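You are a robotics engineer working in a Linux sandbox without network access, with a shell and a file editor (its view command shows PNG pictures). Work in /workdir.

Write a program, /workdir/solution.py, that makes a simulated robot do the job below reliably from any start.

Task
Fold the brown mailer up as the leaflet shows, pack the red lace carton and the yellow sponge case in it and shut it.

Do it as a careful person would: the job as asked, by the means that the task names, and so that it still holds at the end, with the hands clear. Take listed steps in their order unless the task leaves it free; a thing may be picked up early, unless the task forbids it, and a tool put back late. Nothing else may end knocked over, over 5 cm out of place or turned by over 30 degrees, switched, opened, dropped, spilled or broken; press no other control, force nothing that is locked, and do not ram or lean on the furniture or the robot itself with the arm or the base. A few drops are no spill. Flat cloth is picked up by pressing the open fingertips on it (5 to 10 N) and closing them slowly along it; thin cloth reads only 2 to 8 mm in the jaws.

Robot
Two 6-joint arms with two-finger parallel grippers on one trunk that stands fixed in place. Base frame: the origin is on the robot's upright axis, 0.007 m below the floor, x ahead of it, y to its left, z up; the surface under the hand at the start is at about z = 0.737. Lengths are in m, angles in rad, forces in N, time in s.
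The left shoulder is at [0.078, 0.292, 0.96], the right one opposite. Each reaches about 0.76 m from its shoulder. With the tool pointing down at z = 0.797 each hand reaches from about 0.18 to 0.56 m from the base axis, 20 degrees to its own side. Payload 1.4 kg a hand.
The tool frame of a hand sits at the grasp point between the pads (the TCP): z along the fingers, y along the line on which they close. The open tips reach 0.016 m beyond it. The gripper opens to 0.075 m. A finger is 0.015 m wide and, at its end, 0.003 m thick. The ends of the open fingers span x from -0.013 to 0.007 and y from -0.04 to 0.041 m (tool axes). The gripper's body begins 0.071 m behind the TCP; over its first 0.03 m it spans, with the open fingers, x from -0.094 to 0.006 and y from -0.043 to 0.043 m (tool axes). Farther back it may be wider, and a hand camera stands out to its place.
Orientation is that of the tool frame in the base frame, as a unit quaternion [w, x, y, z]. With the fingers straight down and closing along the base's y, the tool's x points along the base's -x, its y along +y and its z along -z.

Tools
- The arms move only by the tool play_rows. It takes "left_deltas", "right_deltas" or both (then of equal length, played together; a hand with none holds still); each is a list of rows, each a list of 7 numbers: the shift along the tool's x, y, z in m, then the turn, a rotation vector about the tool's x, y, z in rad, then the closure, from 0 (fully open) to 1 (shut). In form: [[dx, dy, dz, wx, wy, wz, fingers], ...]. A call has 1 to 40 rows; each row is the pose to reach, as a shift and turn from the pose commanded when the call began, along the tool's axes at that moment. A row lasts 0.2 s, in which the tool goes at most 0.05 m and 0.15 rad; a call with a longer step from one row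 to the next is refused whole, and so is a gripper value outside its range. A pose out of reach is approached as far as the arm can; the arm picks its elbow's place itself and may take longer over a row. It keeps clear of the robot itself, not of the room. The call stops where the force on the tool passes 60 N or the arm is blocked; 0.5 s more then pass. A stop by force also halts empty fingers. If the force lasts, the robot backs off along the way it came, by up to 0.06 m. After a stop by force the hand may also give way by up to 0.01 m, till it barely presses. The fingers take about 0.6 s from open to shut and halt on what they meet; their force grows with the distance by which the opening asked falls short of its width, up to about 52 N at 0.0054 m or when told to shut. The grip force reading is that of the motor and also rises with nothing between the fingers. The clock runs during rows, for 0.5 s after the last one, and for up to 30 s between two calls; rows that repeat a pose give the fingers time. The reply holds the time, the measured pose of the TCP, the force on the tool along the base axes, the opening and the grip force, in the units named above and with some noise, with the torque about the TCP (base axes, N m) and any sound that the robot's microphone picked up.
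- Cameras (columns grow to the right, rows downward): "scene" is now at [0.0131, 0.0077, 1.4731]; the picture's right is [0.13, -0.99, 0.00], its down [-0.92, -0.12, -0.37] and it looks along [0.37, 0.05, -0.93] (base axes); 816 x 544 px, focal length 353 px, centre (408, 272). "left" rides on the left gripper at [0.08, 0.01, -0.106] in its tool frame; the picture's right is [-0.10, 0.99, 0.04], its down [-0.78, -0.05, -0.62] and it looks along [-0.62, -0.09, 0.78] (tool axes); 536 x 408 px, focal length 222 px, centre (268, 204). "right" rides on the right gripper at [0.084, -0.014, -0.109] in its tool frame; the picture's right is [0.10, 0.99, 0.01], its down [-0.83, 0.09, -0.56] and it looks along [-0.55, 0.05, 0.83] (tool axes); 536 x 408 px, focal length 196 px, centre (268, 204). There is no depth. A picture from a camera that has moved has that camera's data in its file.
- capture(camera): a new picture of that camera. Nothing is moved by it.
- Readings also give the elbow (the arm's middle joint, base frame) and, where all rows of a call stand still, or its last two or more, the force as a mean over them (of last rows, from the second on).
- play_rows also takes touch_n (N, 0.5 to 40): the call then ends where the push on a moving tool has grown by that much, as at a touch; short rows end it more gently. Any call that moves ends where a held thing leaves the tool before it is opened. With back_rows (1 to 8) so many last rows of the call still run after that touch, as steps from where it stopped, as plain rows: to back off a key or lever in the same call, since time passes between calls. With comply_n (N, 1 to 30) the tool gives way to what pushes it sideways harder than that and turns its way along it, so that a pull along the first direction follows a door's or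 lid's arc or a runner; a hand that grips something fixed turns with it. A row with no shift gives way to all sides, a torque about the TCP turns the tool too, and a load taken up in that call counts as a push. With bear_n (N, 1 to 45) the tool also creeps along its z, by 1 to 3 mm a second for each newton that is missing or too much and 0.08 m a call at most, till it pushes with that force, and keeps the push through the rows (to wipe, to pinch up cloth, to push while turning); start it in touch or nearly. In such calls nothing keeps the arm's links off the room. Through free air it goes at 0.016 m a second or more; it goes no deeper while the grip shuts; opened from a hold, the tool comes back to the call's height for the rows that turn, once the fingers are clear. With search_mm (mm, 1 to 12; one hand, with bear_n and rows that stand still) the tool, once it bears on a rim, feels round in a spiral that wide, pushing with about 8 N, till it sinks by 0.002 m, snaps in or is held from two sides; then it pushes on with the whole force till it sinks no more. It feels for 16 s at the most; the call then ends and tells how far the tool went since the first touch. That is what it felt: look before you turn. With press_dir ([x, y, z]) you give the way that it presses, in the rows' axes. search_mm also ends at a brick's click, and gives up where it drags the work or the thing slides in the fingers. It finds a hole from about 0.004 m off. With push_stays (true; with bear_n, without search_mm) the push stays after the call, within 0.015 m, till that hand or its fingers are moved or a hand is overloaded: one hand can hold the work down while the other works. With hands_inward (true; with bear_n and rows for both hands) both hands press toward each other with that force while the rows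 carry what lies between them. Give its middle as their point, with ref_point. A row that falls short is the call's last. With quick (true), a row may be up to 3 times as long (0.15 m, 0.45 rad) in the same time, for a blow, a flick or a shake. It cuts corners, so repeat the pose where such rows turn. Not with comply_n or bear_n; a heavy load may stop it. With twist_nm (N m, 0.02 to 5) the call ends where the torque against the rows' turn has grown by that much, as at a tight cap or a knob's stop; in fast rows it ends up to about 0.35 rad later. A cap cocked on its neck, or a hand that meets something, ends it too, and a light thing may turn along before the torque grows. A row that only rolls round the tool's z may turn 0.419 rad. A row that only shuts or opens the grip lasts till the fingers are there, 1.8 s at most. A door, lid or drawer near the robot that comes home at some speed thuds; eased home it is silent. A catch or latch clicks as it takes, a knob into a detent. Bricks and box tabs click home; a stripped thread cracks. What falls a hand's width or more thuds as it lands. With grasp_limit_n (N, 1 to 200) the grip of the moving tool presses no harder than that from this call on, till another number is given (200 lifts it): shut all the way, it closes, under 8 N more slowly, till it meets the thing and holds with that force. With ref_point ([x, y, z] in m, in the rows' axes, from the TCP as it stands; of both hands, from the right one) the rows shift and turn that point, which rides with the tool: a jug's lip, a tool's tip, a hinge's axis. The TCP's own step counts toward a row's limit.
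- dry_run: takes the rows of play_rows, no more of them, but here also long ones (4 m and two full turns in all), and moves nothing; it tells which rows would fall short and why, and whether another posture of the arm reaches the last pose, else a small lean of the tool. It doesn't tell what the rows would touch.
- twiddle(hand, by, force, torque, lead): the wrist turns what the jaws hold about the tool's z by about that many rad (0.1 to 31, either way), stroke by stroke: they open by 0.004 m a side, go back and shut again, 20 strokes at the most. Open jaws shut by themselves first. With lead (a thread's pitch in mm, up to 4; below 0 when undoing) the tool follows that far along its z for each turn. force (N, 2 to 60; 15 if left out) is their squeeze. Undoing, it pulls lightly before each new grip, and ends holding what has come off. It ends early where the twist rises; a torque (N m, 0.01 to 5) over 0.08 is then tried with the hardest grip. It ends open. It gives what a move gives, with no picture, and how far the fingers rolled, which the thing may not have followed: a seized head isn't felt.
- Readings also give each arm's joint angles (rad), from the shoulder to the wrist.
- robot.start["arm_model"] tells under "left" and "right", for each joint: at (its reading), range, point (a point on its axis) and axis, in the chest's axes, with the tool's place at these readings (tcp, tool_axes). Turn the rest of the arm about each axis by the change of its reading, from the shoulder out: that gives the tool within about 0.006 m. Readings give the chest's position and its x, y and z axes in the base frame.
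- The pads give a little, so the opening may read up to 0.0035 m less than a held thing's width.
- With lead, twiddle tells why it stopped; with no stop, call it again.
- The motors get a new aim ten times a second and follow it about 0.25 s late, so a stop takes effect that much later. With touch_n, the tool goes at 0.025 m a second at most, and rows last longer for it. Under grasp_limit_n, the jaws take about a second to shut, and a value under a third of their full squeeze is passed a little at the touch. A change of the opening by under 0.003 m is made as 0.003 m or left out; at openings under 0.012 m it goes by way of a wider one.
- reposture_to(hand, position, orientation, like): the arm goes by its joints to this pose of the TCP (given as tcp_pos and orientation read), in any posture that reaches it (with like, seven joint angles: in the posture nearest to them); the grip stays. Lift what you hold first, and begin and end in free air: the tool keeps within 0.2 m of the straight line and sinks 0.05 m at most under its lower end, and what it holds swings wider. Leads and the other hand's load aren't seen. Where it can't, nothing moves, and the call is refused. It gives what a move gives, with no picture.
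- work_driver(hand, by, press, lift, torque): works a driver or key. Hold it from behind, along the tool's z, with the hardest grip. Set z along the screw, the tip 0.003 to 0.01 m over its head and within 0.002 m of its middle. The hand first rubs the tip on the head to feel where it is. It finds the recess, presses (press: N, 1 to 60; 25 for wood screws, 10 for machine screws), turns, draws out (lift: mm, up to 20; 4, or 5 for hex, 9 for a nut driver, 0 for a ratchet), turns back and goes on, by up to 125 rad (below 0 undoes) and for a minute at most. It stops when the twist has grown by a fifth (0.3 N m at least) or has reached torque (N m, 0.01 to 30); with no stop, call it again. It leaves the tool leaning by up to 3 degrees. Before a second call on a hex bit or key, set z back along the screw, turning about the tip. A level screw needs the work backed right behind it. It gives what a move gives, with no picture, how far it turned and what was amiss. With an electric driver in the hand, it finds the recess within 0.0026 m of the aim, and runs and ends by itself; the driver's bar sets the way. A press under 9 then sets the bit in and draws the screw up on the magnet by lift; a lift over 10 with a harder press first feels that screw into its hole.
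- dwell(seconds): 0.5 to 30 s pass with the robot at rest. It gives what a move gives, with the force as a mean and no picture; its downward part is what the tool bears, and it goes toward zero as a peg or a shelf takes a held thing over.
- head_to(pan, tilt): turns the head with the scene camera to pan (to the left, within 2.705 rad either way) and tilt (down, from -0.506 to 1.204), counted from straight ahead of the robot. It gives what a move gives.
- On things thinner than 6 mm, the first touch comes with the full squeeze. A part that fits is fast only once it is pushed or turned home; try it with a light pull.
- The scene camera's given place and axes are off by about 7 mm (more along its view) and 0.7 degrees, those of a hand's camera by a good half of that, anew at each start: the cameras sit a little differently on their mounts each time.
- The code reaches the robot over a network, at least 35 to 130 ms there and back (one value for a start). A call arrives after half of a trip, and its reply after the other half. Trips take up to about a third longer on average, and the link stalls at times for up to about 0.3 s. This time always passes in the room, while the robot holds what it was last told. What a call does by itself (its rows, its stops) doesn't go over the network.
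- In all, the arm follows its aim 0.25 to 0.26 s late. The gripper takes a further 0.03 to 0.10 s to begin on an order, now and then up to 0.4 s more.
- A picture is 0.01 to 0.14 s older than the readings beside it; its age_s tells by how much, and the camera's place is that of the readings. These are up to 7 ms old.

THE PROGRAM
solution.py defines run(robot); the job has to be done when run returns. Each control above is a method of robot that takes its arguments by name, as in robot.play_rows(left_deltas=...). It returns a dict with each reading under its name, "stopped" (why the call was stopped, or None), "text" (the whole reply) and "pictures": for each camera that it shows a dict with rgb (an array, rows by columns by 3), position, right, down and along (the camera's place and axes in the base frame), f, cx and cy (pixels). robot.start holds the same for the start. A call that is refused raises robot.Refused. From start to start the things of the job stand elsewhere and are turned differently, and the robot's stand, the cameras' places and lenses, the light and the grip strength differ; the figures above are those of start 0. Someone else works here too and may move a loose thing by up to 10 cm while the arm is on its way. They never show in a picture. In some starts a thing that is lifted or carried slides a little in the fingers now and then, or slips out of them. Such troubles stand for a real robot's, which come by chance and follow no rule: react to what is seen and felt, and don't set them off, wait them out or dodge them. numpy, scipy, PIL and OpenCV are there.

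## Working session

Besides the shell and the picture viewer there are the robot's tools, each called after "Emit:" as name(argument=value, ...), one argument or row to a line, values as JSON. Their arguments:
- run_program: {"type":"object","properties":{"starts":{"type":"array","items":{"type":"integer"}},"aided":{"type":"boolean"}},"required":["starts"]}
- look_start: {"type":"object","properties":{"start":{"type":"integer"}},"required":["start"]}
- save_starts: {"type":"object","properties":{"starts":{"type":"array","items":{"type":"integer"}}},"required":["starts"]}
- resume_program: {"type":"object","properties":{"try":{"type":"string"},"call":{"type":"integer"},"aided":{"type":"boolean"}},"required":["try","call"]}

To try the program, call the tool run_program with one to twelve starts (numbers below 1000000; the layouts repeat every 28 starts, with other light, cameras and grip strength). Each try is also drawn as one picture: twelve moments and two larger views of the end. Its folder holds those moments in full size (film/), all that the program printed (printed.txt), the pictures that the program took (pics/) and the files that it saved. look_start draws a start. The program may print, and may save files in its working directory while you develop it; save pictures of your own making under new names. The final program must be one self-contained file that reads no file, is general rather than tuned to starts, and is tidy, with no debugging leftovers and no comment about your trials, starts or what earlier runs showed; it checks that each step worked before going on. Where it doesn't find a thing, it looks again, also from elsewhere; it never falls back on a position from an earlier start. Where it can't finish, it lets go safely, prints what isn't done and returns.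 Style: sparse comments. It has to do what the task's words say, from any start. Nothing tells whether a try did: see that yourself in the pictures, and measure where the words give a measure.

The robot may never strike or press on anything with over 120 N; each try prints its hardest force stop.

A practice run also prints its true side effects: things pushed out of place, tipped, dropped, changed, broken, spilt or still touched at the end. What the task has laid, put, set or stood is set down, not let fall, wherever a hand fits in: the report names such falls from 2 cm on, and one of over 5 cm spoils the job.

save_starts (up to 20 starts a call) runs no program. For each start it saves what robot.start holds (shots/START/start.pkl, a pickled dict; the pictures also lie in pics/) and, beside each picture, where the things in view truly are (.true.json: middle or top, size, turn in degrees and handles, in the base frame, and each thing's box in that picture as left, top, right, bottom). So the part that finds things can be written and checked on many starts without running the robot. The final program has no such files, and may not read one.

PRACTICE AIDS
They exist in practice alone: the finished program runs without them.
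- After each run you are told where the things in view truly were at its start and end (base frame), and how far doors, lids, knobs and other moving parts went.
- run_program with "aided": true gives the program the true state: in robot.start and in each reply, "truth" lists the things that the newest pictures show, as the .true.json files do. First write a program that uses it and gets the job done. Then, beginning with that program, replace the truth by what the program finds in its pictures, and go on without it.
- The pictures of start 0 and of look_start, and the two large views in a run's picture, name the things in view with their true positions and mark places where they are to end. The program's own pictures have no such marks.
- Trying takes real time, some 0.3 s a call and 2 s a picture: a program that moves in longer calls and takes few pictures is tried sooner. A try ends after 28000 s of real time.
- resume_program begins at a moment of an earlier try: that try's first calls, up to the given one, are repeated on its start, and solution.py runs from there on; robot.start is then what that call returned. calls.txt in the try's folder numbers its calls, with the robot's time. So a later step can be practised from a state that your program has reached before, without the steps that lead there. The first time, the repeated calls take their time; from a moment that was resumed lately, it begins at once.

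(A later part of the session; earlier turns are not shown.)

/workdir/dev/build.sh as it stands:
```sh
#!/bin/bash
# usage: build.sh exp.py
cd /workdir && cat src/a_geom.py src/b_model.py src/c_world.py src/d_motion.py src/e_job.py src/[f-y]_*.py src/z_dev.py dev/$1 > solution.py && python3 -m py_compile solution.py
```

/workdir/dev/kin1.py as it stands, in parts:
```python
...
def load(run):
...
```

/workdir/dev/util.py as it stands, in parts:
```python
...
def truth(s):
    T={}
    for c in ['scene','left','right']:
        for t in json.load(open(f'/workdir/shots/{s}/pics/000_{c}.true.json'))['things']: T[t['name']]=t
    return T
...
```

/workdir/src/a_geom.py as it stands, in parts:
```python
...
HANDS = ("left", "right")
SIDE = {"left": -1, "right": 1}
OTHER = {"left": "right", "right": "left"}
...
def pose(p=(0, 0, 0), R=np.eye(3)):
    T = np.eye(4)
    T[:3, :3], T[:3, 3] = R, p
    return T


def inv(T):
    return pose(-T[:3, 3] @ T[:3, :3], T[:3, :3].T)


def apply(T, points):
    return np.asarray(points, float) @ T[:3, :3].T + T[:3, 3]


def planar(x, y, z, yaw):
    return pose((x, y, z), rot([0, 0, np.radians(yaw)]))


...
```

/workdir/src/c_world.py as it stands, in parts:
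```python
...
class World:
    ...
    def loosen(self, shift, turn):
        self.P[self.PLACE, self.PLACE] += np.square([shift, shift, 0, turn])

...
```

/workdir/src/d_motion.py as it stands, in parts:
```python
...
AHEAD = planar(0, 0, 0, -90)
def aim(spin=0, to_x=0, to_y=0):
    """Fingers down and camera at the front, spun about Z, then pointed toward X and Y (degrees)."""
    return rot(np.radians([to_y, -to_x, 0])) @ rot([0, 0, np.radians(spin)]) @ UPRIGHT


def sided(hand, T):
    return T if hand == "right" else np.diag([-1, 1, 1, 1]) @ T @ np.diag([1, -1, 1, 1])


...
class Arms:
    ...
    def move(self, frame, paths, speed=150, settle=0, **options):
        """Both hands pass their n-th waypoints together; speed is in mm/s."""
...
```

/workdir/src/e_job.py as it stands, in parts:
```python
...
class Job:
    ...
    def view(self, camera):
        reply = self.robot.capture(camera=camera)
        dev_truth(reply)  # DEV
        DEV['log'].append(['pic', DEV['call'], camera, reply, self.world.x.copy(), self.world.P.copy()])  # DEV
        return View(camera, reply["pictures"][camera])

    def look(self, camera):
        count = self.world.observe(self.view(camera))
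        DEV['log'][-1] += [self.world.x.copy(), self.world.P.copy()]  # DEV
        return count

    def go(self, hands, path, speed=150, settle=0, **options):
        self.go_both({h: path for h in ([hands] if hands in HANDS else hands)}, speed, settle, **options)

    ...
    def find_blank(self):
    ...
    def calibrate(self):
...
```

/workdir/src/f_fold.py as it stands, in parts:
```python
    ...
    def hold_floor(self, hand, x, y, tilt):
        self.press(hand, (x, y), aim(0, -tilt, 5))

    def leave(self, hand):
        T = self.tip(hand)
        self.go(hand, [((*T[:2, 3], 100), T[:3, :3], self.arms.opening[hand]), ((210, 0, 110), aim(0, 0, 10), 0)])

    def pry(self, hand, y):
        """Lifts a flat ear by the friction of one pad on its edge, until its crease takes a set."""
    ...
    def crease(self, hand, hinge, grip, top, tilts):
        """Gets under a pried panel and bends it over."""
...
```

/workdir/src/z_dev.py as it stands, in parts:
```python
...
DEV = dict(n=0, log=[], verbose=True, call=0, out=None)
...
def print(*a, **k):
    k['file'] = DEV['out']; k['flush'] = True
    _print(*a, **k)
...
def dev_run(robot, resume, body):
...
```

View /workdir/pics/a.png

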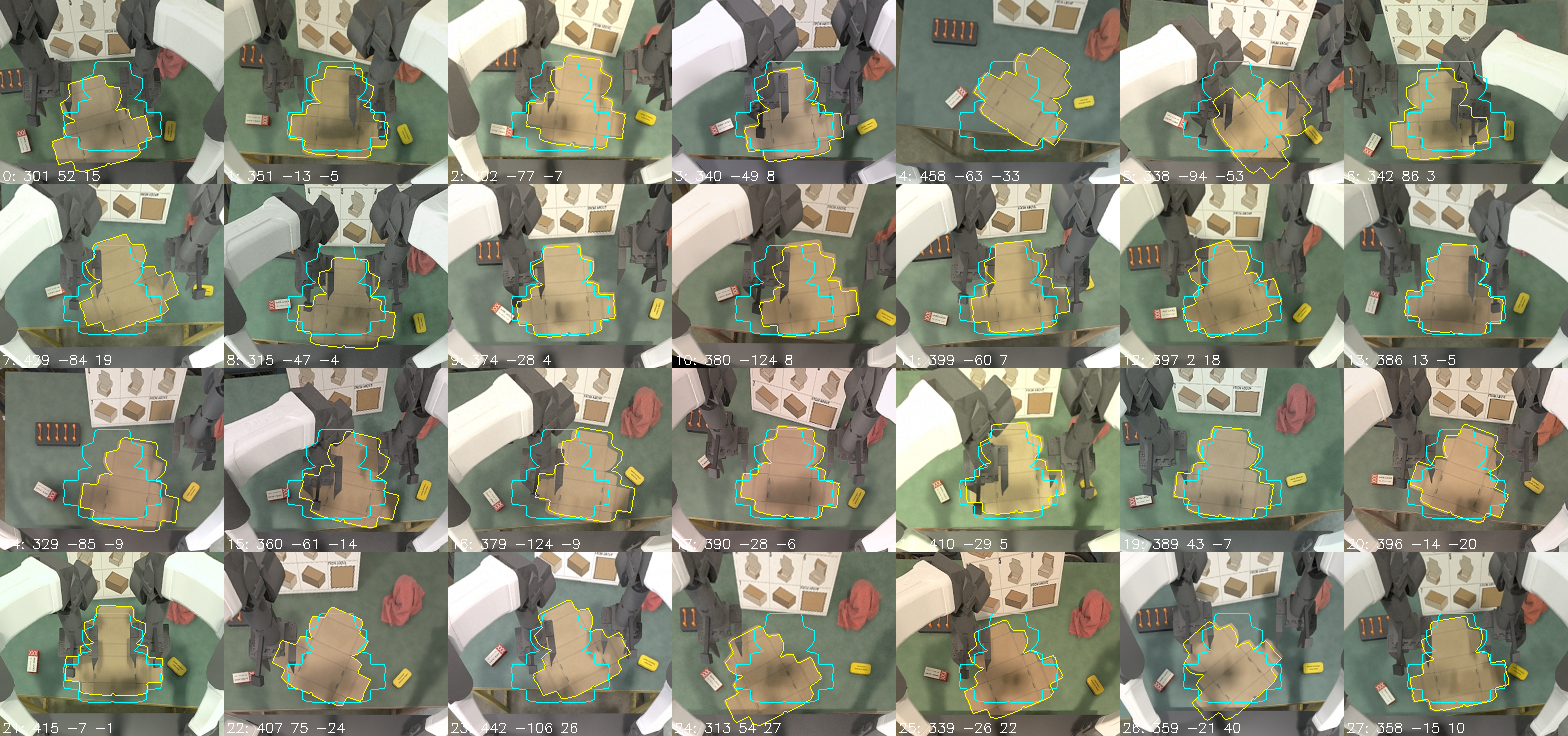

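Emit:
save_starts(
  starts=[28,32,33,35,36,37,38,42,51,52,54,56,60,61,71,73,78,88,89,97],
)

```text
shots/28: start.pkl, pics/000_scene.true.json, pics/000_right.true.json, pics/000_left.true.json
shots/32: start.pkl, pics/000_scene.true.json, pics/000_right.true.json, pics/000_left.true.json
shots/33: start.pkl, pics/000_scene.true.json, pics/000_right.true.json, pics/000_left.true.json
shots/35: start.pkl, pics/000_scene.true.json, pics/000_right.true.json, pics/000_left.true.json
shots/36: start.pkl, pics/000_scene.true.json, pics/000_right.true.json, pics/000_left.true.json
shots/37: start.pkl, pics/000_scene.true.json, pics/000_right.true.json, pics/000_left.true.json
shots/38: start.pkl, pics/000_scene.true.json, pics/000_right.true.json, pics/000_left.true.json
shots/42: start.pkl, pics/000_scene.true.json, pics/000_right.true.json, pics/000_left.true.json
shots/51: start.pkl, pics/000_scene.true.json, pics/000_right.true.json, pics/000_left.true.json
shots/52: start.pkl, pics/000_scene.true.json, pics/000_right.true.json, pics/000_left.true.json
shots/54: start.pkl, pics/000_scene.true.json, pics/000_right.true.json, pics/000_left.true.json
shots/56: start.pkl, pics/000_scene.true.json, pics/000_right.true.json, pics/000_left.true.json
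shots/60: start.pkl, pics/000_scene.true.json, pics/000_right.true.json, pics/000_left.true.json
shots/61: start.pkl, pics/000_scene.true.json, pics/000_right.true.json, pics/000_left.true.json
shots/71: start.pkl, pics/000_scene.true.json, pics/000_right.true.json, pics/000_left.true.json
shots/73: start.pkl, pics/000_scene.true.json, pics/000_right.true.json, pics/000_left.true.json
shots/78: start.pkl, pics/000_scene.true.json, pics/000_right.true.json, pics/000_left.true.json
shots/88: start.pkl, pics/000_scene.true.json, pics/000_right.true.json, pics/000_left.true.json
shots/89: start.pkl, pics/000_scene.true.json, pics/000_right.true.json, pics/000_left.true.json
shots/97: start.pkl, pics/000_scene.true.json, pics/000_right.true.json, pics/000_left.true.json
```

```bash
cd /workdir && python3 - <<'EOF'
import sys; sys.path.insert(0,'dev')
from util import *
for s in sorted([28,32,33,35,36,37,38,42,51,52,54,56,60,61,71,73,78,88,89,97,0,4,5,7,8,23,24],key=lambda s:(s%28,s)):
    T=truth(s); print(s%28,s,*[(T[n]['centre'],T[n]['yaw'],T[n]['size'][2]) if n in T else None for n in ('brown mailer','red lace carton','yellow sponge case')])
EOF
```

```text
0 0 ([0.301, 0.052, 0.739], -75.0, 0.003) ([0.296, 0.432, 0.746], -166.0, 0.018) ([0.341, -0.282, 0.746], 173.0, 0.018)
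0 28 ([0.301, 0.052, 0.739], -75.0, 0.003) ([0.296, 0.432, 0.746], -166.0, 0.018) ([0.34, -0.282, 0.746], 173.0, 0.018)
0 56 ([0.301, 0.052, 0.739], -75.0, 0.003) ([0.296, 0.432, 0.746], -166.0, 0.018) ([0.34, -0.282, 0.746], 173.0, 0.018)
4 4 ([0.458, -0.063, 0.737], -123.0, 0.003) ([0.506, 0.242, 0.744], 134.0, 0.018) ([0.483, -0.385, 0.744], 100.0, 0.018)
4 32 ([0.458, -0.063, 0.737], -123.0, 0.003) ([0.506, 0.242, 0.744], 134.0, 0.018) ([0.483, -0.385, 0.744], 100.0, 0.018)
4 60 ([0.458, -0.063, 0.737], -123.0, 0.003) ([0.506, 0.242, 0.744], 134.0, 0.018) ([0.483, -0.385, 0.744], 100.0, 0.018)
4 88 ([0.458, -0.063, 0.737], -123.0, 0.003) ([0.506, 0.242, 0.744], 134.0, 0.018) ([0.483, -0.385, 0.744], 100.0, 0.018)
5 5 ([0.338, -0.094, 0.727], -143.0, 0.003) ([0.392, 0.267, 0.734], 66.0, 0.018) ([0.331, -0.421, 0.734], 40.0, 0.018)
5 33 ([0.338, -0.094, 0.727], -143.0, 0.003) ([0.392, 0.267, 0.734], 66.0, 0.018) ([0.331, -0.421, 0.734], 40.0, 0.018)
5 61 ([0.338, -0.094, 0.727], -143.0, 0.003) ([0.392, 0.267, 0.734], 66.0, 0.018) ([0.331, -0.421, 0.734], 40.0, 0.018)
5 89 ([0.338, -0.094, 0.727], -143.0, 0.003) ([0.392, 0.267, 0.734], 66.0, 0.018) ([0.331, -0.421, 0.734], 40.0, 0.018)
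7 7 ([0.429, -0.084, 0.738], -71.0, 0.003) ([0.473, 0.277, 0.745], 106.0, 0.018) ([0.464, -0.451, 0.745], 84.0, 0.018)
7 35 ([0.429, -0.084, 0.738], -71.0, 0.003) ([0.473, 0.277, 0.745], 106.0, 0.018) ([0.464, -0.451, 0.745], 84.0, 0.018)
8 8 ([0.315, -0.047, 0.725], -94.0, 0.003) ([0.389, 0.291, 0.733], -83.0, 0.018) ([0.299, -0.406, 0.733], 11.0, 0.018)
8 36 ([0.315, -0.047, 0.725], -94.0, 0.003) ([0.389, 0.291, 0.733], -83.0, 0.018) ([0.299, -0.406, 0.733], 11.0, 0.018)
9 37 ([0.374, -0.028, 0.739], -86.0, 0.003) ([0.346, 0.283, 0.747], -129.0, 0.018) ([0.363, -0.463, 0.747], 161.0, 0.018)
10 38 ([0.38, -0.124, 0.722], -82.0, 0.003) ([0.434, 0.281, 0.729], 109.0, 0.018) ([0.319, -0.49, 0.729], -118.0, 0.018)
13 97 ([0.386, 0.013, 0.733], -95.0, 0.003) ([0.41, 0.41, 0.741], 165.0, 0.018) ([0.406, -0.316, 0.741], -24.0, 0.018)
14 42 ([0.329, -0.085, 0.733], -99.0, 0.003) ([0.373, 0.314, 0.741], 60.0, 0.018) ([0.387, -0.413, 0.741], -34.0, 0.018)
15 71 ([0.36, -0.061, 0.74], -104.0, 0.003) ([0.372, 0.286, 0.747], 100.0, 0.018) ([0.391, -0.431, 0.747], -21.0, 0.018)
17 73 ([0.39, -0.028, 0.736], -96.0, 0.003) ([0.543, 0.359, 0.743], 129.0, 0.018) ([0.342, -0.357, 0.743], 151.0, 0.018)
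22 78 ([0.407, 0.074, 0.733], -114.0, 0.003) ([0.371, 0.448, 0.74], 97.0, 0.018) ([0.367, -0.324, 0.74], 138.0, 0.018)
23 23 ([0.442, -0.106, 0.741], -64.0, 0.003) ([0.484, 0.329, 0.748], 135.0, 0.018) ([0.439, -0.432, 0.748], -118.0, 0.018)
23 51 ([0.442, -0.106, 0.741], -64.0, 0.003) ([0.484, 0.329, 0.748], 135.0, 0.018) ([0.439, -0.432, 0.748], -118.0, 0.018)
24 24 ([0.313, 0.054, 0.723], -63.0, 0.003) ([0.358, 0.349, 0.731], -138.0, 0.018) ([0.409, -0.373, 0.731], 83.0, 0.018)
24 52 ([0.313, 0.054, 0.723], -63.0, 0.003) ([0.358, 0.349, 0.731], -138.0, 0.018) ([0.409, -0.373, 0.731], 83.0, 0.018)
26 54 ([0.359, -0.021, 0.725], -50.0, 0.003) ([0.343, 0.351, 0.732], -39.0, 0.018) ([0.404, -0.387, 0.732], -86.0, 0.018)
```

```bash
cd /workdir && ls runs/026_start13 | head -20; cat dev/base0.py dev/e2.py | head -60; python3 - <<'EOF'
import pickle,sys
sys.path.insert(0,'dev')
from geo import *
L=pickle.load(open('runs/050_start13/log.pkl','rb'))
print([e[1] for e in L if e[0]=='play'][:400:10])
EOF
for r in 024 025 026 027 028 029 030 031 032 033 034 035 036 037 038 039 04*; do for d in runs/${r}*; do [ -f $d/log.txt ] && echo $d $(grep -o '^#[0-9]*' $d/log.txt | sed -n '1p;$p'); done; done
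```

```text
calls.txt
film
film.png
log.pkl
log.txt
pics
printed.txt
solution.py
import numpy as np, cv2, pickle
from scipy.spatial.transform import Rotation as Rot

def quat_R(q):
    return Rot.from_quat([q[1], q[2], q[3], q[0]]).as_matrix()
def rv(v): return Rot.from_rotvec(v).as_matrix()
def Rx(d): return rv([np.radians(d),0,0])
def Ry(d): return rv([0,np.radians(d),0])
def Rz(d): return rv([0,0,np.radians(d)])
DOWN=np.diag([-1.,1,-1])
H=('left','right')
class Arms:
    def __init__(s,robot):
        s.r=robot; s.last=robot.start
        s.p={h:np.array(s.last[h+'_tcp_pos']) for h in H}
        s.R={h:quat_R(s.last[h+'_orientation']) for h in H}
        s.g={h:1-s.last[h+'_width']/0.075 for h in H}
    def move(s,step=0.04,turn=0.13,kw={},**t):
        n=1
        for h,(p,R,g) in t.items():
            n=max(n,int(np.ceil(np.linalg.norm(np.array(p)-s.p[h])/step)),int(np.ceil(Rot.from_matrix(s.R[h].T@R).magnitude()/turn)))
        a={}
        for h,(p,R,g) in t.items():
            d=s.R[h].T@(np.array(p)-s.p[h]); w=Rot.from_matrix(s.R[h].T@R).as_rotvec()
            a[h+'_deltas']=[[*(d*k/n),*(w*k/n),g] for k in range(1,n+1)]
            s.p[h]=np.array(p,float); s.R[h]=R; s.g[h]=g
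        s.last=s.r.play_rows(**a,**kw)
        return s.last
def run(robot):
    A=Arms(robot)
    log=[]
    def snap(c):
        d=robot.dwell(seconds=0.6)
        r=robot.capture(camera=c); r['dw']=d; r['mv']=A.last; log.append((c,r,dict(A.p),dict(A.R)))
    A.move(left=([0.3,0.45,1.0],DOWN,1),right=([0.3,-0.45,1.0],DOWN,1))
    snap('scene')
    for h,s in (('right',-1),('left',1)):
        for p,yaw,pitch,roll in [([.33,.0,.92],0,0,0),([.36,.12,.82],0,0,0),([.44,.19,.80],0,0,0),([.36,.12,.82],0,0,0),([.50,.13,.80],0,-10,0),([.58,.11,.80],0,-25,0),([.66,.05,.81],0,-45,0),([.62,.12,.85],-70,-10,-30),([.32,0.02,.79],0,0,0),([.28,0.12,.78],0,0,0),([.36,.12,.82],0,0,0),
             ([.36,.12,.80],-45,0,0),([.36,.15,.80],-90,0,0),([.36,.12,.82],0,0,0),([.36,.12,.80],60,0,0),([.36,.12,.82],0,0,0),([.38,.12,.84],-90,-30,0),([.36,.12,.82],0,0,-35),([.36,.12,.82],0,-30,0),([.33,.0,.92],0,0,0)]:
            R=Rx(s*roll)@Rz(s*yaw)@Ry(pitch)@DOWN
            if yaw==-70: R=Ry(-40)@Rz(-70*s)@DOWN
            r=A.move(**{h:([p[0],s*p[1],p[2]],R,1)})
            if r['stopped'] or 'short' in r['text']: print(p,r['stopped'],r['text'])
            snap(h)
        A.move(**{h:([0.3,s*0.45,1.0],DOWN,1)})
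    pickle.dump((robot.start,log),open('log.pkl','wb'))
[1, 24, 34, 46, 57, 68, 80, 93, 103, 113, 123, 135, 145, 155, 165, 183, 199, 211, 222, 234, 247, 261, 273]
runs/024_start13 #63 #78
runs/025_start13 #81 #111
runs/026_start13 #18 #88
runs/027_start13 #18 #30
runs/028_start13
runs/029_start13 #18 #40
runs/030_start13 #27 #27
runs/031_start13 #27 #29
runs/032_start13 #27 #28
runs/033_start13 #91 #121
runs/034_start13 #110 #111
runs/035_start13 #110 #149
runs/036_start13 #91 #141
runs/037_start13 #91 #141
runs/038_start13 #141 #159
runs/039_start13 #139 #152
runs/040_start13 #153 #163
runs/041_start13 #164 #175
runs/042_start13 #176 #184
runs/043_start13 #141 #149
runs/044_start13 #146 #152
runs/045_start13 #146 #157
runs/046_start13 #130 #156
runs/047_start13 #155 #161
runs/048_start13 #162 #196
runs/049_start13 #199 #264
```

```bash
cd /workdir && for r in 026 037 046 048 049; do sed -n '/^def body/,$p' runs/${r}_start13/solution.py | cut -c1-220; done; sed -n 1,28p runs/026_start13/log.txt | cut -c1-200;  grep -v TRUE runs/037_start13/log.txt | cut -c1-230 | head -40
```

```text
def body(j):
    j.go('left',[((0,30,40),aim(0,0,0),40)])
    j.go('right',[((190,70,40),aim(90,-40,0),75)]); j.view('right')
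    j.go('left',[((0,30,20),aim(0,0,0),40)])
    j.go('right',[((230,0,130),aim(90,-40,0),75)]); j.view('right')
    j.go('right',[((200,0,100),aim(90,0,0),75)])
    j.hold_floor('left',30,40,30)
    FRONT=planar(40,-66.5,0,-90); EAR=planar(105,88,0,0); FLAP=planar(160,0,0,0)
    def off(h,H,top):
        T=j.tip(h); j.go(h,[(T[:3,3]+H[:3,:3]@polar(15,top),T[:3,:3],75),(T[:3,3]+H[:3,:3]@(15,0,30),T[:3,:3],75)],80)
    print(j.pry('right',FRONT,63,aim(180),25)); off('right',FRONT,25)
    j.crease('right',FRONT,aim(180),150,(12,30)); j.view('right')
    for h in ('right','left'):
        j.turn_front_ear(h,143); j.view(h)
        print(j.pry(h,FLAP,80,aim(),33)); off(h,FLAP,33); j.view(h)
        print(j.pry(h,EAR,63,aim(0,0,8),30)); off(h,EAR,30)
        j.crease(h,EAR,aim(0,0,10),148,(30,25)); j.view(h)
        j.leave(h)
        if h=='right':
            j.leave('left'); j.hold_floor('right',10,-20,15)
    j.view('scene'); j.view('left')
def run(robot): dev_run(robot, ('006_start13',17), body)
def body(j):
    FRONT=planar(70,-66.5,0,-90)
    j.go('right',[((10,-20,80),aim(0,-15,5),0)])
    j.start_walls('left')
    H=j.raise_back('left',F(j,'back'),75,3)
    j.go('left',[H(55),H(40),H(40,opening=40),H(40,opening=40,above=55)],70)
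    j.go('right',[((60,-35,60),aim(90,-10,0),0),((80,-130,70),aim(90,-20,0),0)])
    j.press('left',(25,28),aim(15,-10,13))
    j.crease('right',FRONT,aim(180,0,-20),154,(5,30))
    j.leave('right'); j.leave('left')
    j.turn_front_ears(147); j.leave('right'); j.view('scene')
    H=j.raise_back('left',F(j,'back'),85,3); j.view('scene')
    j.go('left',[H(85,panel_pose('right outer',{'right outer':-7}))],50)
    j.roll_side('right',lambda:(j.go('left',[H(85)],50),j.go('left',[(*H(85),(0,0,-12))],50)))
    j.view('scene'); j.view('right')
def run(robot): dev_run(robot, ('026_start13',90), body)
def body(j):
    grip = inv(panel_pose("back", {"back": 27}))[:3, :3] @ aim(0, 0, 3)
    def H(a,tip=np.eye(4),w=0,above=0):
        T=tip@panel_pose("back", {"back": a}) @ pose((105, 102, 36), grip)@pose((0,0,-above)); return T[:3,3],T[:3,:3],w
    j.go('left',[H(87,panel_pose('right outer',{'right outer':-7}))],50)
    print(j.roll_side('right',lambda:(j.go('left',[H(87)],50),j.go('left',[(*H(87),(0,0,-12))],50))))
    j.go('left',[H(87)],50); j.go('left',[H(87,w=40)]); j.leave('left')
    R=aim(0,0,30)
    j.go('right',[((105,8,25),R,0)],settle=2)
    T=panel_pose('right outer',{'right outer':-7})@pose((105,8,25),R)
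    j.go('right',[(T[:3,3],T[:3,:3],0)],50)
    print(j.roll_side('left',lambda:(j.go('right',[((105,8,25),R,0)],50),j.go('right',[((105,8,25),R,0,(0,0,-12))],50))))
    j.go('right',[((105,8,25),R,0)],50); j.go('right',[((105,8,25),R,22)])
    j.leave('left'); j.leave('right'); dev_sync(j); j.look('left'); j.look('right')
def run(robot): dev_run(robot, ('037_start13',129), body)
def body(j):
    j.go('left', [((105, 22, 32), aim(0, 0, 50), 22), ((105, 8, 25), aim(0, 0, 30), 22)], 40)
    R=aim(0,0,30)
    j.go('right',[((105,8,25),R,0)],50); j.go('right',[((105,8,25),R,22)])
    j.leave('left'); j.leave('right')
    DEV['f'].update({h+' '+n:90 for h in HANDS for n in ('front ear','back ear','outer','top','inner')})
    dev_sync(j); j.look('left'); j.look('right')
    z=j.world.box[2,3]
    for hand,item,spot in (('right',planar(406,-316,z,-24),planar(58,8,3,90)),('left',planar(410,410,z,-15),planar(-30,4,3,0))):
        G=pose((0,0,8),aim(-90)@rot([0,0,0])); G=pose((0,0,8),rot([0,np.radians(-25),0])@aim(-90))
        def at(F,up,w): T=F@pose((0,0,up))@G; return T[:3,3],T[:3,:3],w
        mv=lambda path,speed=150,settle=0,**k: j.arms.move(np.eye(4),{hand:path},speed,settle,**k)
        mv([at(item,70,75)],150,2); j.view(hand)
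        mv([at(item,0,75)],80)
        mv([at(item,0,0)],80,5,grasp_limit_n=12)
        mv([at(item,110,0)],120); j.view(hand)
        S=j.world.box@spot
        mv([at(S,110,0)],150); j.view(hand)
        mv([at(S,20,0),at(S,0,0)],60)
        mv([at(S,0,58)],60,2,grasp_limit_n=200)
        mv([at(S,100,58)],100); j.view(hand); j.leave(hand)
    j.view('scene')
def run(robot): dev_run(robot, ('047_start13',161), body)
def body(j):
    z=j.world.box[2,3]; dev_sync(j)
    for hand,item,spot in (('left',planar(400,387,z,-29),planar(-30,-8,3,0)),):
        G=pose((0,0,8),rot([0,np.radians(-25),0])@aim(-90))
        def at(F,up,w): T=F@pose((0,0,up))@G; return T[:3,3],T[:3,:3],w
        mv=lambda path,speed=150,settle=0,**k: j.arms.move(np.eye(4),{hand:path},speed,settle,**k)
        mv([at(item,70,75),at(item,0,75)],120)
        mv([at(item,0,0)],80,5,grasp_limit_n=12)
        S=j.world.box@spot
        mv([at(item,110,0),at(S,110,0)],150)
        mv([at(S,20,0),at(S,0,0)],60)
        mv([at(S,0,58)],60,2,grasp_limit_n=200)
        mv([at(S,100,58)],100); j.leave(hand)
    dev_sync(j)
    HIGH=((190,20,205),aim(90,-50),0)
    for hand,top in (('right',135),('left',148)):
        j.go(HANDS,[HIGH])
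        j.pinch(OTHER[hand],(64,69,180),aim(90,-52),approach=75)
        j.crease_wing(hand,top); j.view('scene')
        j.release(OTHER[hand],retreat=75)
    j.go('left',[((170,-60,170),aim(90,-45),0)]); j.go('right',[((130,50,230),aim(90,-45),0)])
    dev_sync(j)
    j.pinch('left',(68,-67,49),aim(90,-48))
    j.crease_tuck('right',105); j.view('scene')
    j.go('right',[((120,20,260),aim(90,-45,15),0),j.on_tuck(0,55,0,25)]); j.view('scene')
    j.go('right',[j.on_tuck(a,60) for a in (0,8,15)],40); j.view('scene')
    j.release('left',retreat=90)
    for a in (25,35,44,52): j.go('right',[j.on_tuck(a,65)],40)
    j.view('scene'); j.view('left')
    j.go('left',[((160,30,150),aim(90,-40),0),j.on_lid(52,0,30,100),j.on_lid(52,0,15)]); j.go('left',[j.on_lid(52,8)],30)
    for a,f in ((80,5),(95,7),(112,8)): j.go('right',[j.on_tuck(52,a,f,0,35)],40)
    j.view('right')
    for a in (58,64,70): j.go_both({'right':[j.on_tuck(a,112,8,0,35)],'left':[j.on_lid(a,12)]},30)
    j.view('right')
    j.go('right',[j.on_tuck(70,100,0,20,10),j.on_lid(70,0,25,65,145),j.on_lid(72,0,15,65,120)],60)
    j.go('right',[j.on_lid(78,5,0,65,120)],30)
    j.go('left',[j.on_lid(75,0,40,100)],60)
    j.go('right',[j.on_lid(90,5,0,65,120)],30)
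    j.go('right',[j.on_lid(90,15,0,65,120)],30,30)
    j.go('right',[j.on_lid(90,0,60,65,120)],30); j.view('left'); j.view('scene')
def run(robot): dev_run(robot, ('048_start13',196), body)
#18 t20 | L [-1,30,41] e[-1,0,1] F[-5,-8,2] w40 
#19 t21 | R [191,70,41] e[1,0,1] F[1,-2,1] w75 
  TRUE [0.386, 0.013, 0.733] -95.0 tilt 0 
#21 t22 | L [-1,30,21] e[-1,0,1] F[4,6,-2] w40 
#22 t24 | R [231,1,128] e[1,1,-2] F[-1,2,-1] w75 
  TRUE [0.386, 0.013, 0.733] -95.0 tilt 0 
#24 t26 | R [199,0,100] e[-1,0,0] F[2,-5,0] w75 
#25 t28 | L [-30,40,13] e[0,0,1] F[-1,0,2] w0 
#26 t30 | L [-31,36,-1] e[23,2,26] F[-5,2,26] w0 
#27 t32 | R [39,-101,13] e[-1,-2,-1] F[0,0,2] w75 
#28 t34 | R [40,-101,-3] e[0,-1,3] F[4,-2,8] w75 
#29 t35 | l [-31,38,0] e[24,4,27] F[-6,1,27] w0 | R [41,-97,-3] e[4,-28,3] F[0,-17,15] w75 
#30 t37 | R [41,-97,-1] e[3,-28,-2] F[-4,-13,6] w75 
#31 t44 | R [38,-67,23] e[0,-1,-1] F[0,0,-2] w75 
False
#32 t45 | R [38,-82,51] e[1,0,-2] F[-1,2,-3] w75 
#33 t47 | R [40,-141,3] e[0,0,2] F[1,-1,2] w0 
#34 t56 | R [40,-26,26] e[0,0,1] F[1,-2,2] w0 
#35 t58 | R [40,-26,26] e[0,0,1] F[2,-2,2] w0 
#36 t60 | R [41,-105,90] e[1,1,0] F[0,0,-2] w0 
  TRUE [0.386, 0.013, 0.733] -95.0 tilt 0 
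#38 t62 | R [151,-91,12] e[0,0,0] F[0,-1,3] w0 
#39 t71 | R [66,-33,11] e[0,-1,-1] F[-1,3,-2] w0 
#40 t73 | R [66,-33,11] e[0,-1,-1] F[-1,2,-1] w0 
#41 t76 | R [144,-33,89] e[0,-2,-1] F[1,-1,0] w0 
  TRUE [0.386, 0.013, 0.733] -95.0 tilt 0 
#43 t78 | R [208,2,15] e[-1,2,0] F[-1,-2,2] w75 
#44 t80 | R [209,0,0] e[-1,0,5] F[0,-1,15] w74 
#91 t198 | R [10,-20,78] e[0,0,-2] F[1,0,-3] w0 BOX[0.386,0.013,0.733] -95.0 0 Lbe=87 Rbe=84
#92 t202 | R [60,-82,12] e[0,0,0] F[1,-1,2] w0 
#93 t203 | R [62,-83,0] e[-5,7,9] F[0,0,23] w0 
#94 t206 | L [-106,103,36] e[-1,1,0] F[-2,-7,1] w40 
#95 t207 | L [-106,102,35] e[-1,0,-1] F[1,0,0] w2 Lbe=90
#96 t214 | L [-107,19,147] e[-2,-1,-3] F[1,3,-4] w2 BOX[0.364,0.015,0.783] -95.0 48 front=48 Router=6
#97 t215 | l [-106,21,149] e[-1,1,-1] F[1,2,-2] w2 | R [60,-81,24] e[0,1,-1] F[3,-1,0] w0 BOX[0.364,0.015,0.789] -94.0 43 front=34 back=5 Router=-0
#98 t217 | L [-105,58,50] e[0,-2,0] F[0,-4,5] w2 BOX[0.384,0.011,0.735] -95.0 2 front=24 back=52
#99 t218 | R [60,-34,13] e[0,1,1] F[5,-3,2] w0 
#100 t220 | l [-107,55,47] e[-2,-4,-4] F[-1,-1,0] w2 | R [61,-35,0] e[-5,8,11] F[-1,-1,23] w0 BOX[0.383,0.012,0.733] -94.0 0 
#101 t223 | L [-106,61,96] e[-1,1,0] F[1,3,-1] w40 back=21 Lbe=87
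#102 t225 | L [-106,88,48] e[-1,1,2] F[-1,-1,1] w40 
#103 t227 | L [-106,87,48] e[-1,0,2] F[-1,-3,0] w2 Lbe=90
#104 t232 | L [-106,46,49] e[-1,3,4] F[0,-3,7] w2 back=67
#105 t236 | L [-106,51,101] e[-1,0,-1] F[0,2,-2] w40 back=29 Lbe=87
#106 t238 | R [81,-130,70] e[1,0,0] F[-3,4,-1] w0 
#107 t239 | L [-25,26,10] e[0,-2,-2] F[-2,-4,1] w0 
#108 t241 | L [-28,21,0] e[11,8,16] F[0,0,30] w0 
#109 t242 | R [69,-144,1] e[-1,-3,0] F[0,-1,3] w0 
#110 t243 | R [70,-129,1] e[0,-8,0] F[1,-5,2] w0 
#111 t245 | R [71,-113,28] e[1,-10,-4] F[-4,1,-7] w0 front=45
#112 t247 | R [71,-81,40] e[1,-13,-8] F[3,-8,0] w0 front=75
#113 t254 | R [72,-37,18] e[2,-13,-4] F[2,-13,14] w0 front=150 Lfe=-40 Rfe=-40
#114 t257 | R [71,-106,90] e[1,0,0] F[3,-2,0] w0 front=86 Lfe=-18 Rfe=-18
#115 t260 | R [213,0,110] e[3,0,0] F[3,-5,0] w0 
#116 t263 | L [-208,0,109] e[2,0,-1] F[1,7,-1] w0 
#117 t266 | L [-140,-65,39] e[-1,-2,1] F[0,-1,3] w60 | R [140,-62,40] e[1,2,2] F[-1,0,4] w60 BOX[0.387,0.011,0.739] -93.0 4 front=80 Lfe=-14
#118 t268 | L [-140,-65,38] e[-1,-2,0] F[-1,-2,0] w2 | R [141,-62,39] e[2,1,1] F[1,0,0] w2 BOX[0.384,0.01,0.74] -94.0 6 back=27 Lfe=10 Rfe=9
#119 t277 | L [-70,-52,38] e[5,-1,-1] F[4,2,-1] w2 BOX[0.384,0.011,0.74] -94.0 4 front=81 Lfe=147
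#120 t279 | L [-107,-34,40] e[1,1,0] F[1,4,-1] w2 | r [140,-63,39] e[0,1,1] F[0,-1,0] w2 BOX[0.384,0.012,0.74] -94.0 5 Lfe=86
#121 t288 | l [-109,-35,40] e[-1,0,-1] F[0,-1,-2] w2 | R [75,-50,40] e[-1,1,1] F[4,-2,2] w2 BOX[0.384,0.015,0.739] -94.0 4 Rfe=145
#122 t290 | R [107,-36,41] e[-1,-1,0] F[-3,5,-3] w2 BOX[0.383,0.014,0.739] -95.0 5 Rfe=85
#123 t293 | L [-109,-42,110] e[-1,-1,-1] F[-2,-3,-2] w40 | R [108,-40,110] e[0,1,-1] F[-3,5,-1] w40 BOX[0.383,0.014,0.733] -95.0 0 Lfe=84 Rfe=83
#124 t294 | R [210,-1,110] e[0,-1,0] F[-2,5,-1] w0 
#126 t297 | L [-105,82,50] e[0,0,2] F[-1,-3,1] w40 
#127 t299 | L [-105,82,50] e[0,0,2] F[-1,0,0] w2 BOX[0.382,0.013,0.734] -95.0 0 Lbe=91
#128 t304 | L [-105,38,42] e[0,3,2] F[1,-1,5] w2 BOX[0.385,0.012,0.733] -96.0 0 back=83
#130 t305 | L [-111,37,42] e[-1,2,2] F[1,2,2] w2 BOX[0.388,0.014,0.745] -95.0 6 Lbe=90 Louter=6
#131 t308 | R [235,9,23] e[0,1,1] F[1,2,-1] w0 
#132 t308 | L [-106,37,43] e[-1,2,3] F[-1,0,-4] w2 BOX[0.388,0.013,0.735] -95.0 1 Louter=1 Router=9 Rtop=4 Rinner=4
```

```bash
cd /workdir && python3 - <<'EOF'
s=open('src/f_fold.py').read()
s='''
    def slide_to(self, goal):
        """Drags the flat blank under two fingertips."""
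        place = self.world.x[self.world.PLACE].copy()
        box = self.world.box
        spots = {h: apply(inv(box), apply(box, (0, 30, 0)) + (0, -105 * s, 0)) for h, s in SIDE.items()}

        def fingers(*stations):
            return {h: [(apply(planar(*place + share * (goal - place)), spots[h] + (0, 0, z)),
                         AHEAD[:3, :3] @ aim(90 * s, -20 * s, 8), 0) for share, z in stations]
                    for h, s in SIDE.items()}

        self.arms.move(np.eye(4), fingers((0, 70), (0, 15)))
        self.arms.move(np.eye(4), fingers((0, -6)), 40)
        self.arms.move(np.eye(4), fingers(*[(share, -6) for share in np.linspace(0, 1, 9)]), 40, 2)
        self.arms.move(np.eye(4), fingers((1, 15)), 30)
        self.world.x[self.world.PLACE] = goal
        self.go(HANDS, [((210, 0, 110), aim(0, 0, 10), 0)])
'''+s
open('src/f_fold.py','w').write(s)
EOF
cat > dev/x.py <<'EOF'
def body(j):
    j.find_blank(); T={t['name']:t for t in DEV['log'][-1][3]['truth']}
    j.calibrate(); w=j.world
    z=w.box[2,3]
    for hand,n in (('left','red lace carton'),('right','yellow sponge case')):
        t=T[n]; x,y=1000*np.array(t['centre'][:2]); az=np.degrees(np.arctan2(y+300*SIDE[hand],x-60))
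        spin=(SIDE[hand]*(t['yaw']-az)+60)%180-60
        F=planar(x,y,z,az-90+SIDE[hand]*spin)@sided(hand,pose((0,0,70),aim(0,0,20)))
        try: j.arms.move(np.eye(4),{hand:[(F[:3,3],F[:3,:3],75)]},200,2); j.view(hand)
        except Failed as e: print(e)
    x,y,z,yaw=w.x[w.PLACE]
    goal=np.array([np.clip(378,x-60,x+25),np.clip(y,-70,70),z,-90]); print('goal',goal)
    j.slide_to(goal); w.loosen(15,5); j.look('scene'); j.look('left'); j.look('right')
    for h in ('right','left'):
        j.hold_floor(OTHER[h],30,30,20)
        print('pry',j.pry(h,92)); j.view(h)
        j.crease(h,planar(105,88,0,0),aim(0,0,10),148,(30,25)); j.leave(h); j.leave(OTHER[h]); j.view('scene')
def run(robot): dev_run(robot, None, body)
EOF
dev/build.sh x.py
```

```text
(no output)
```

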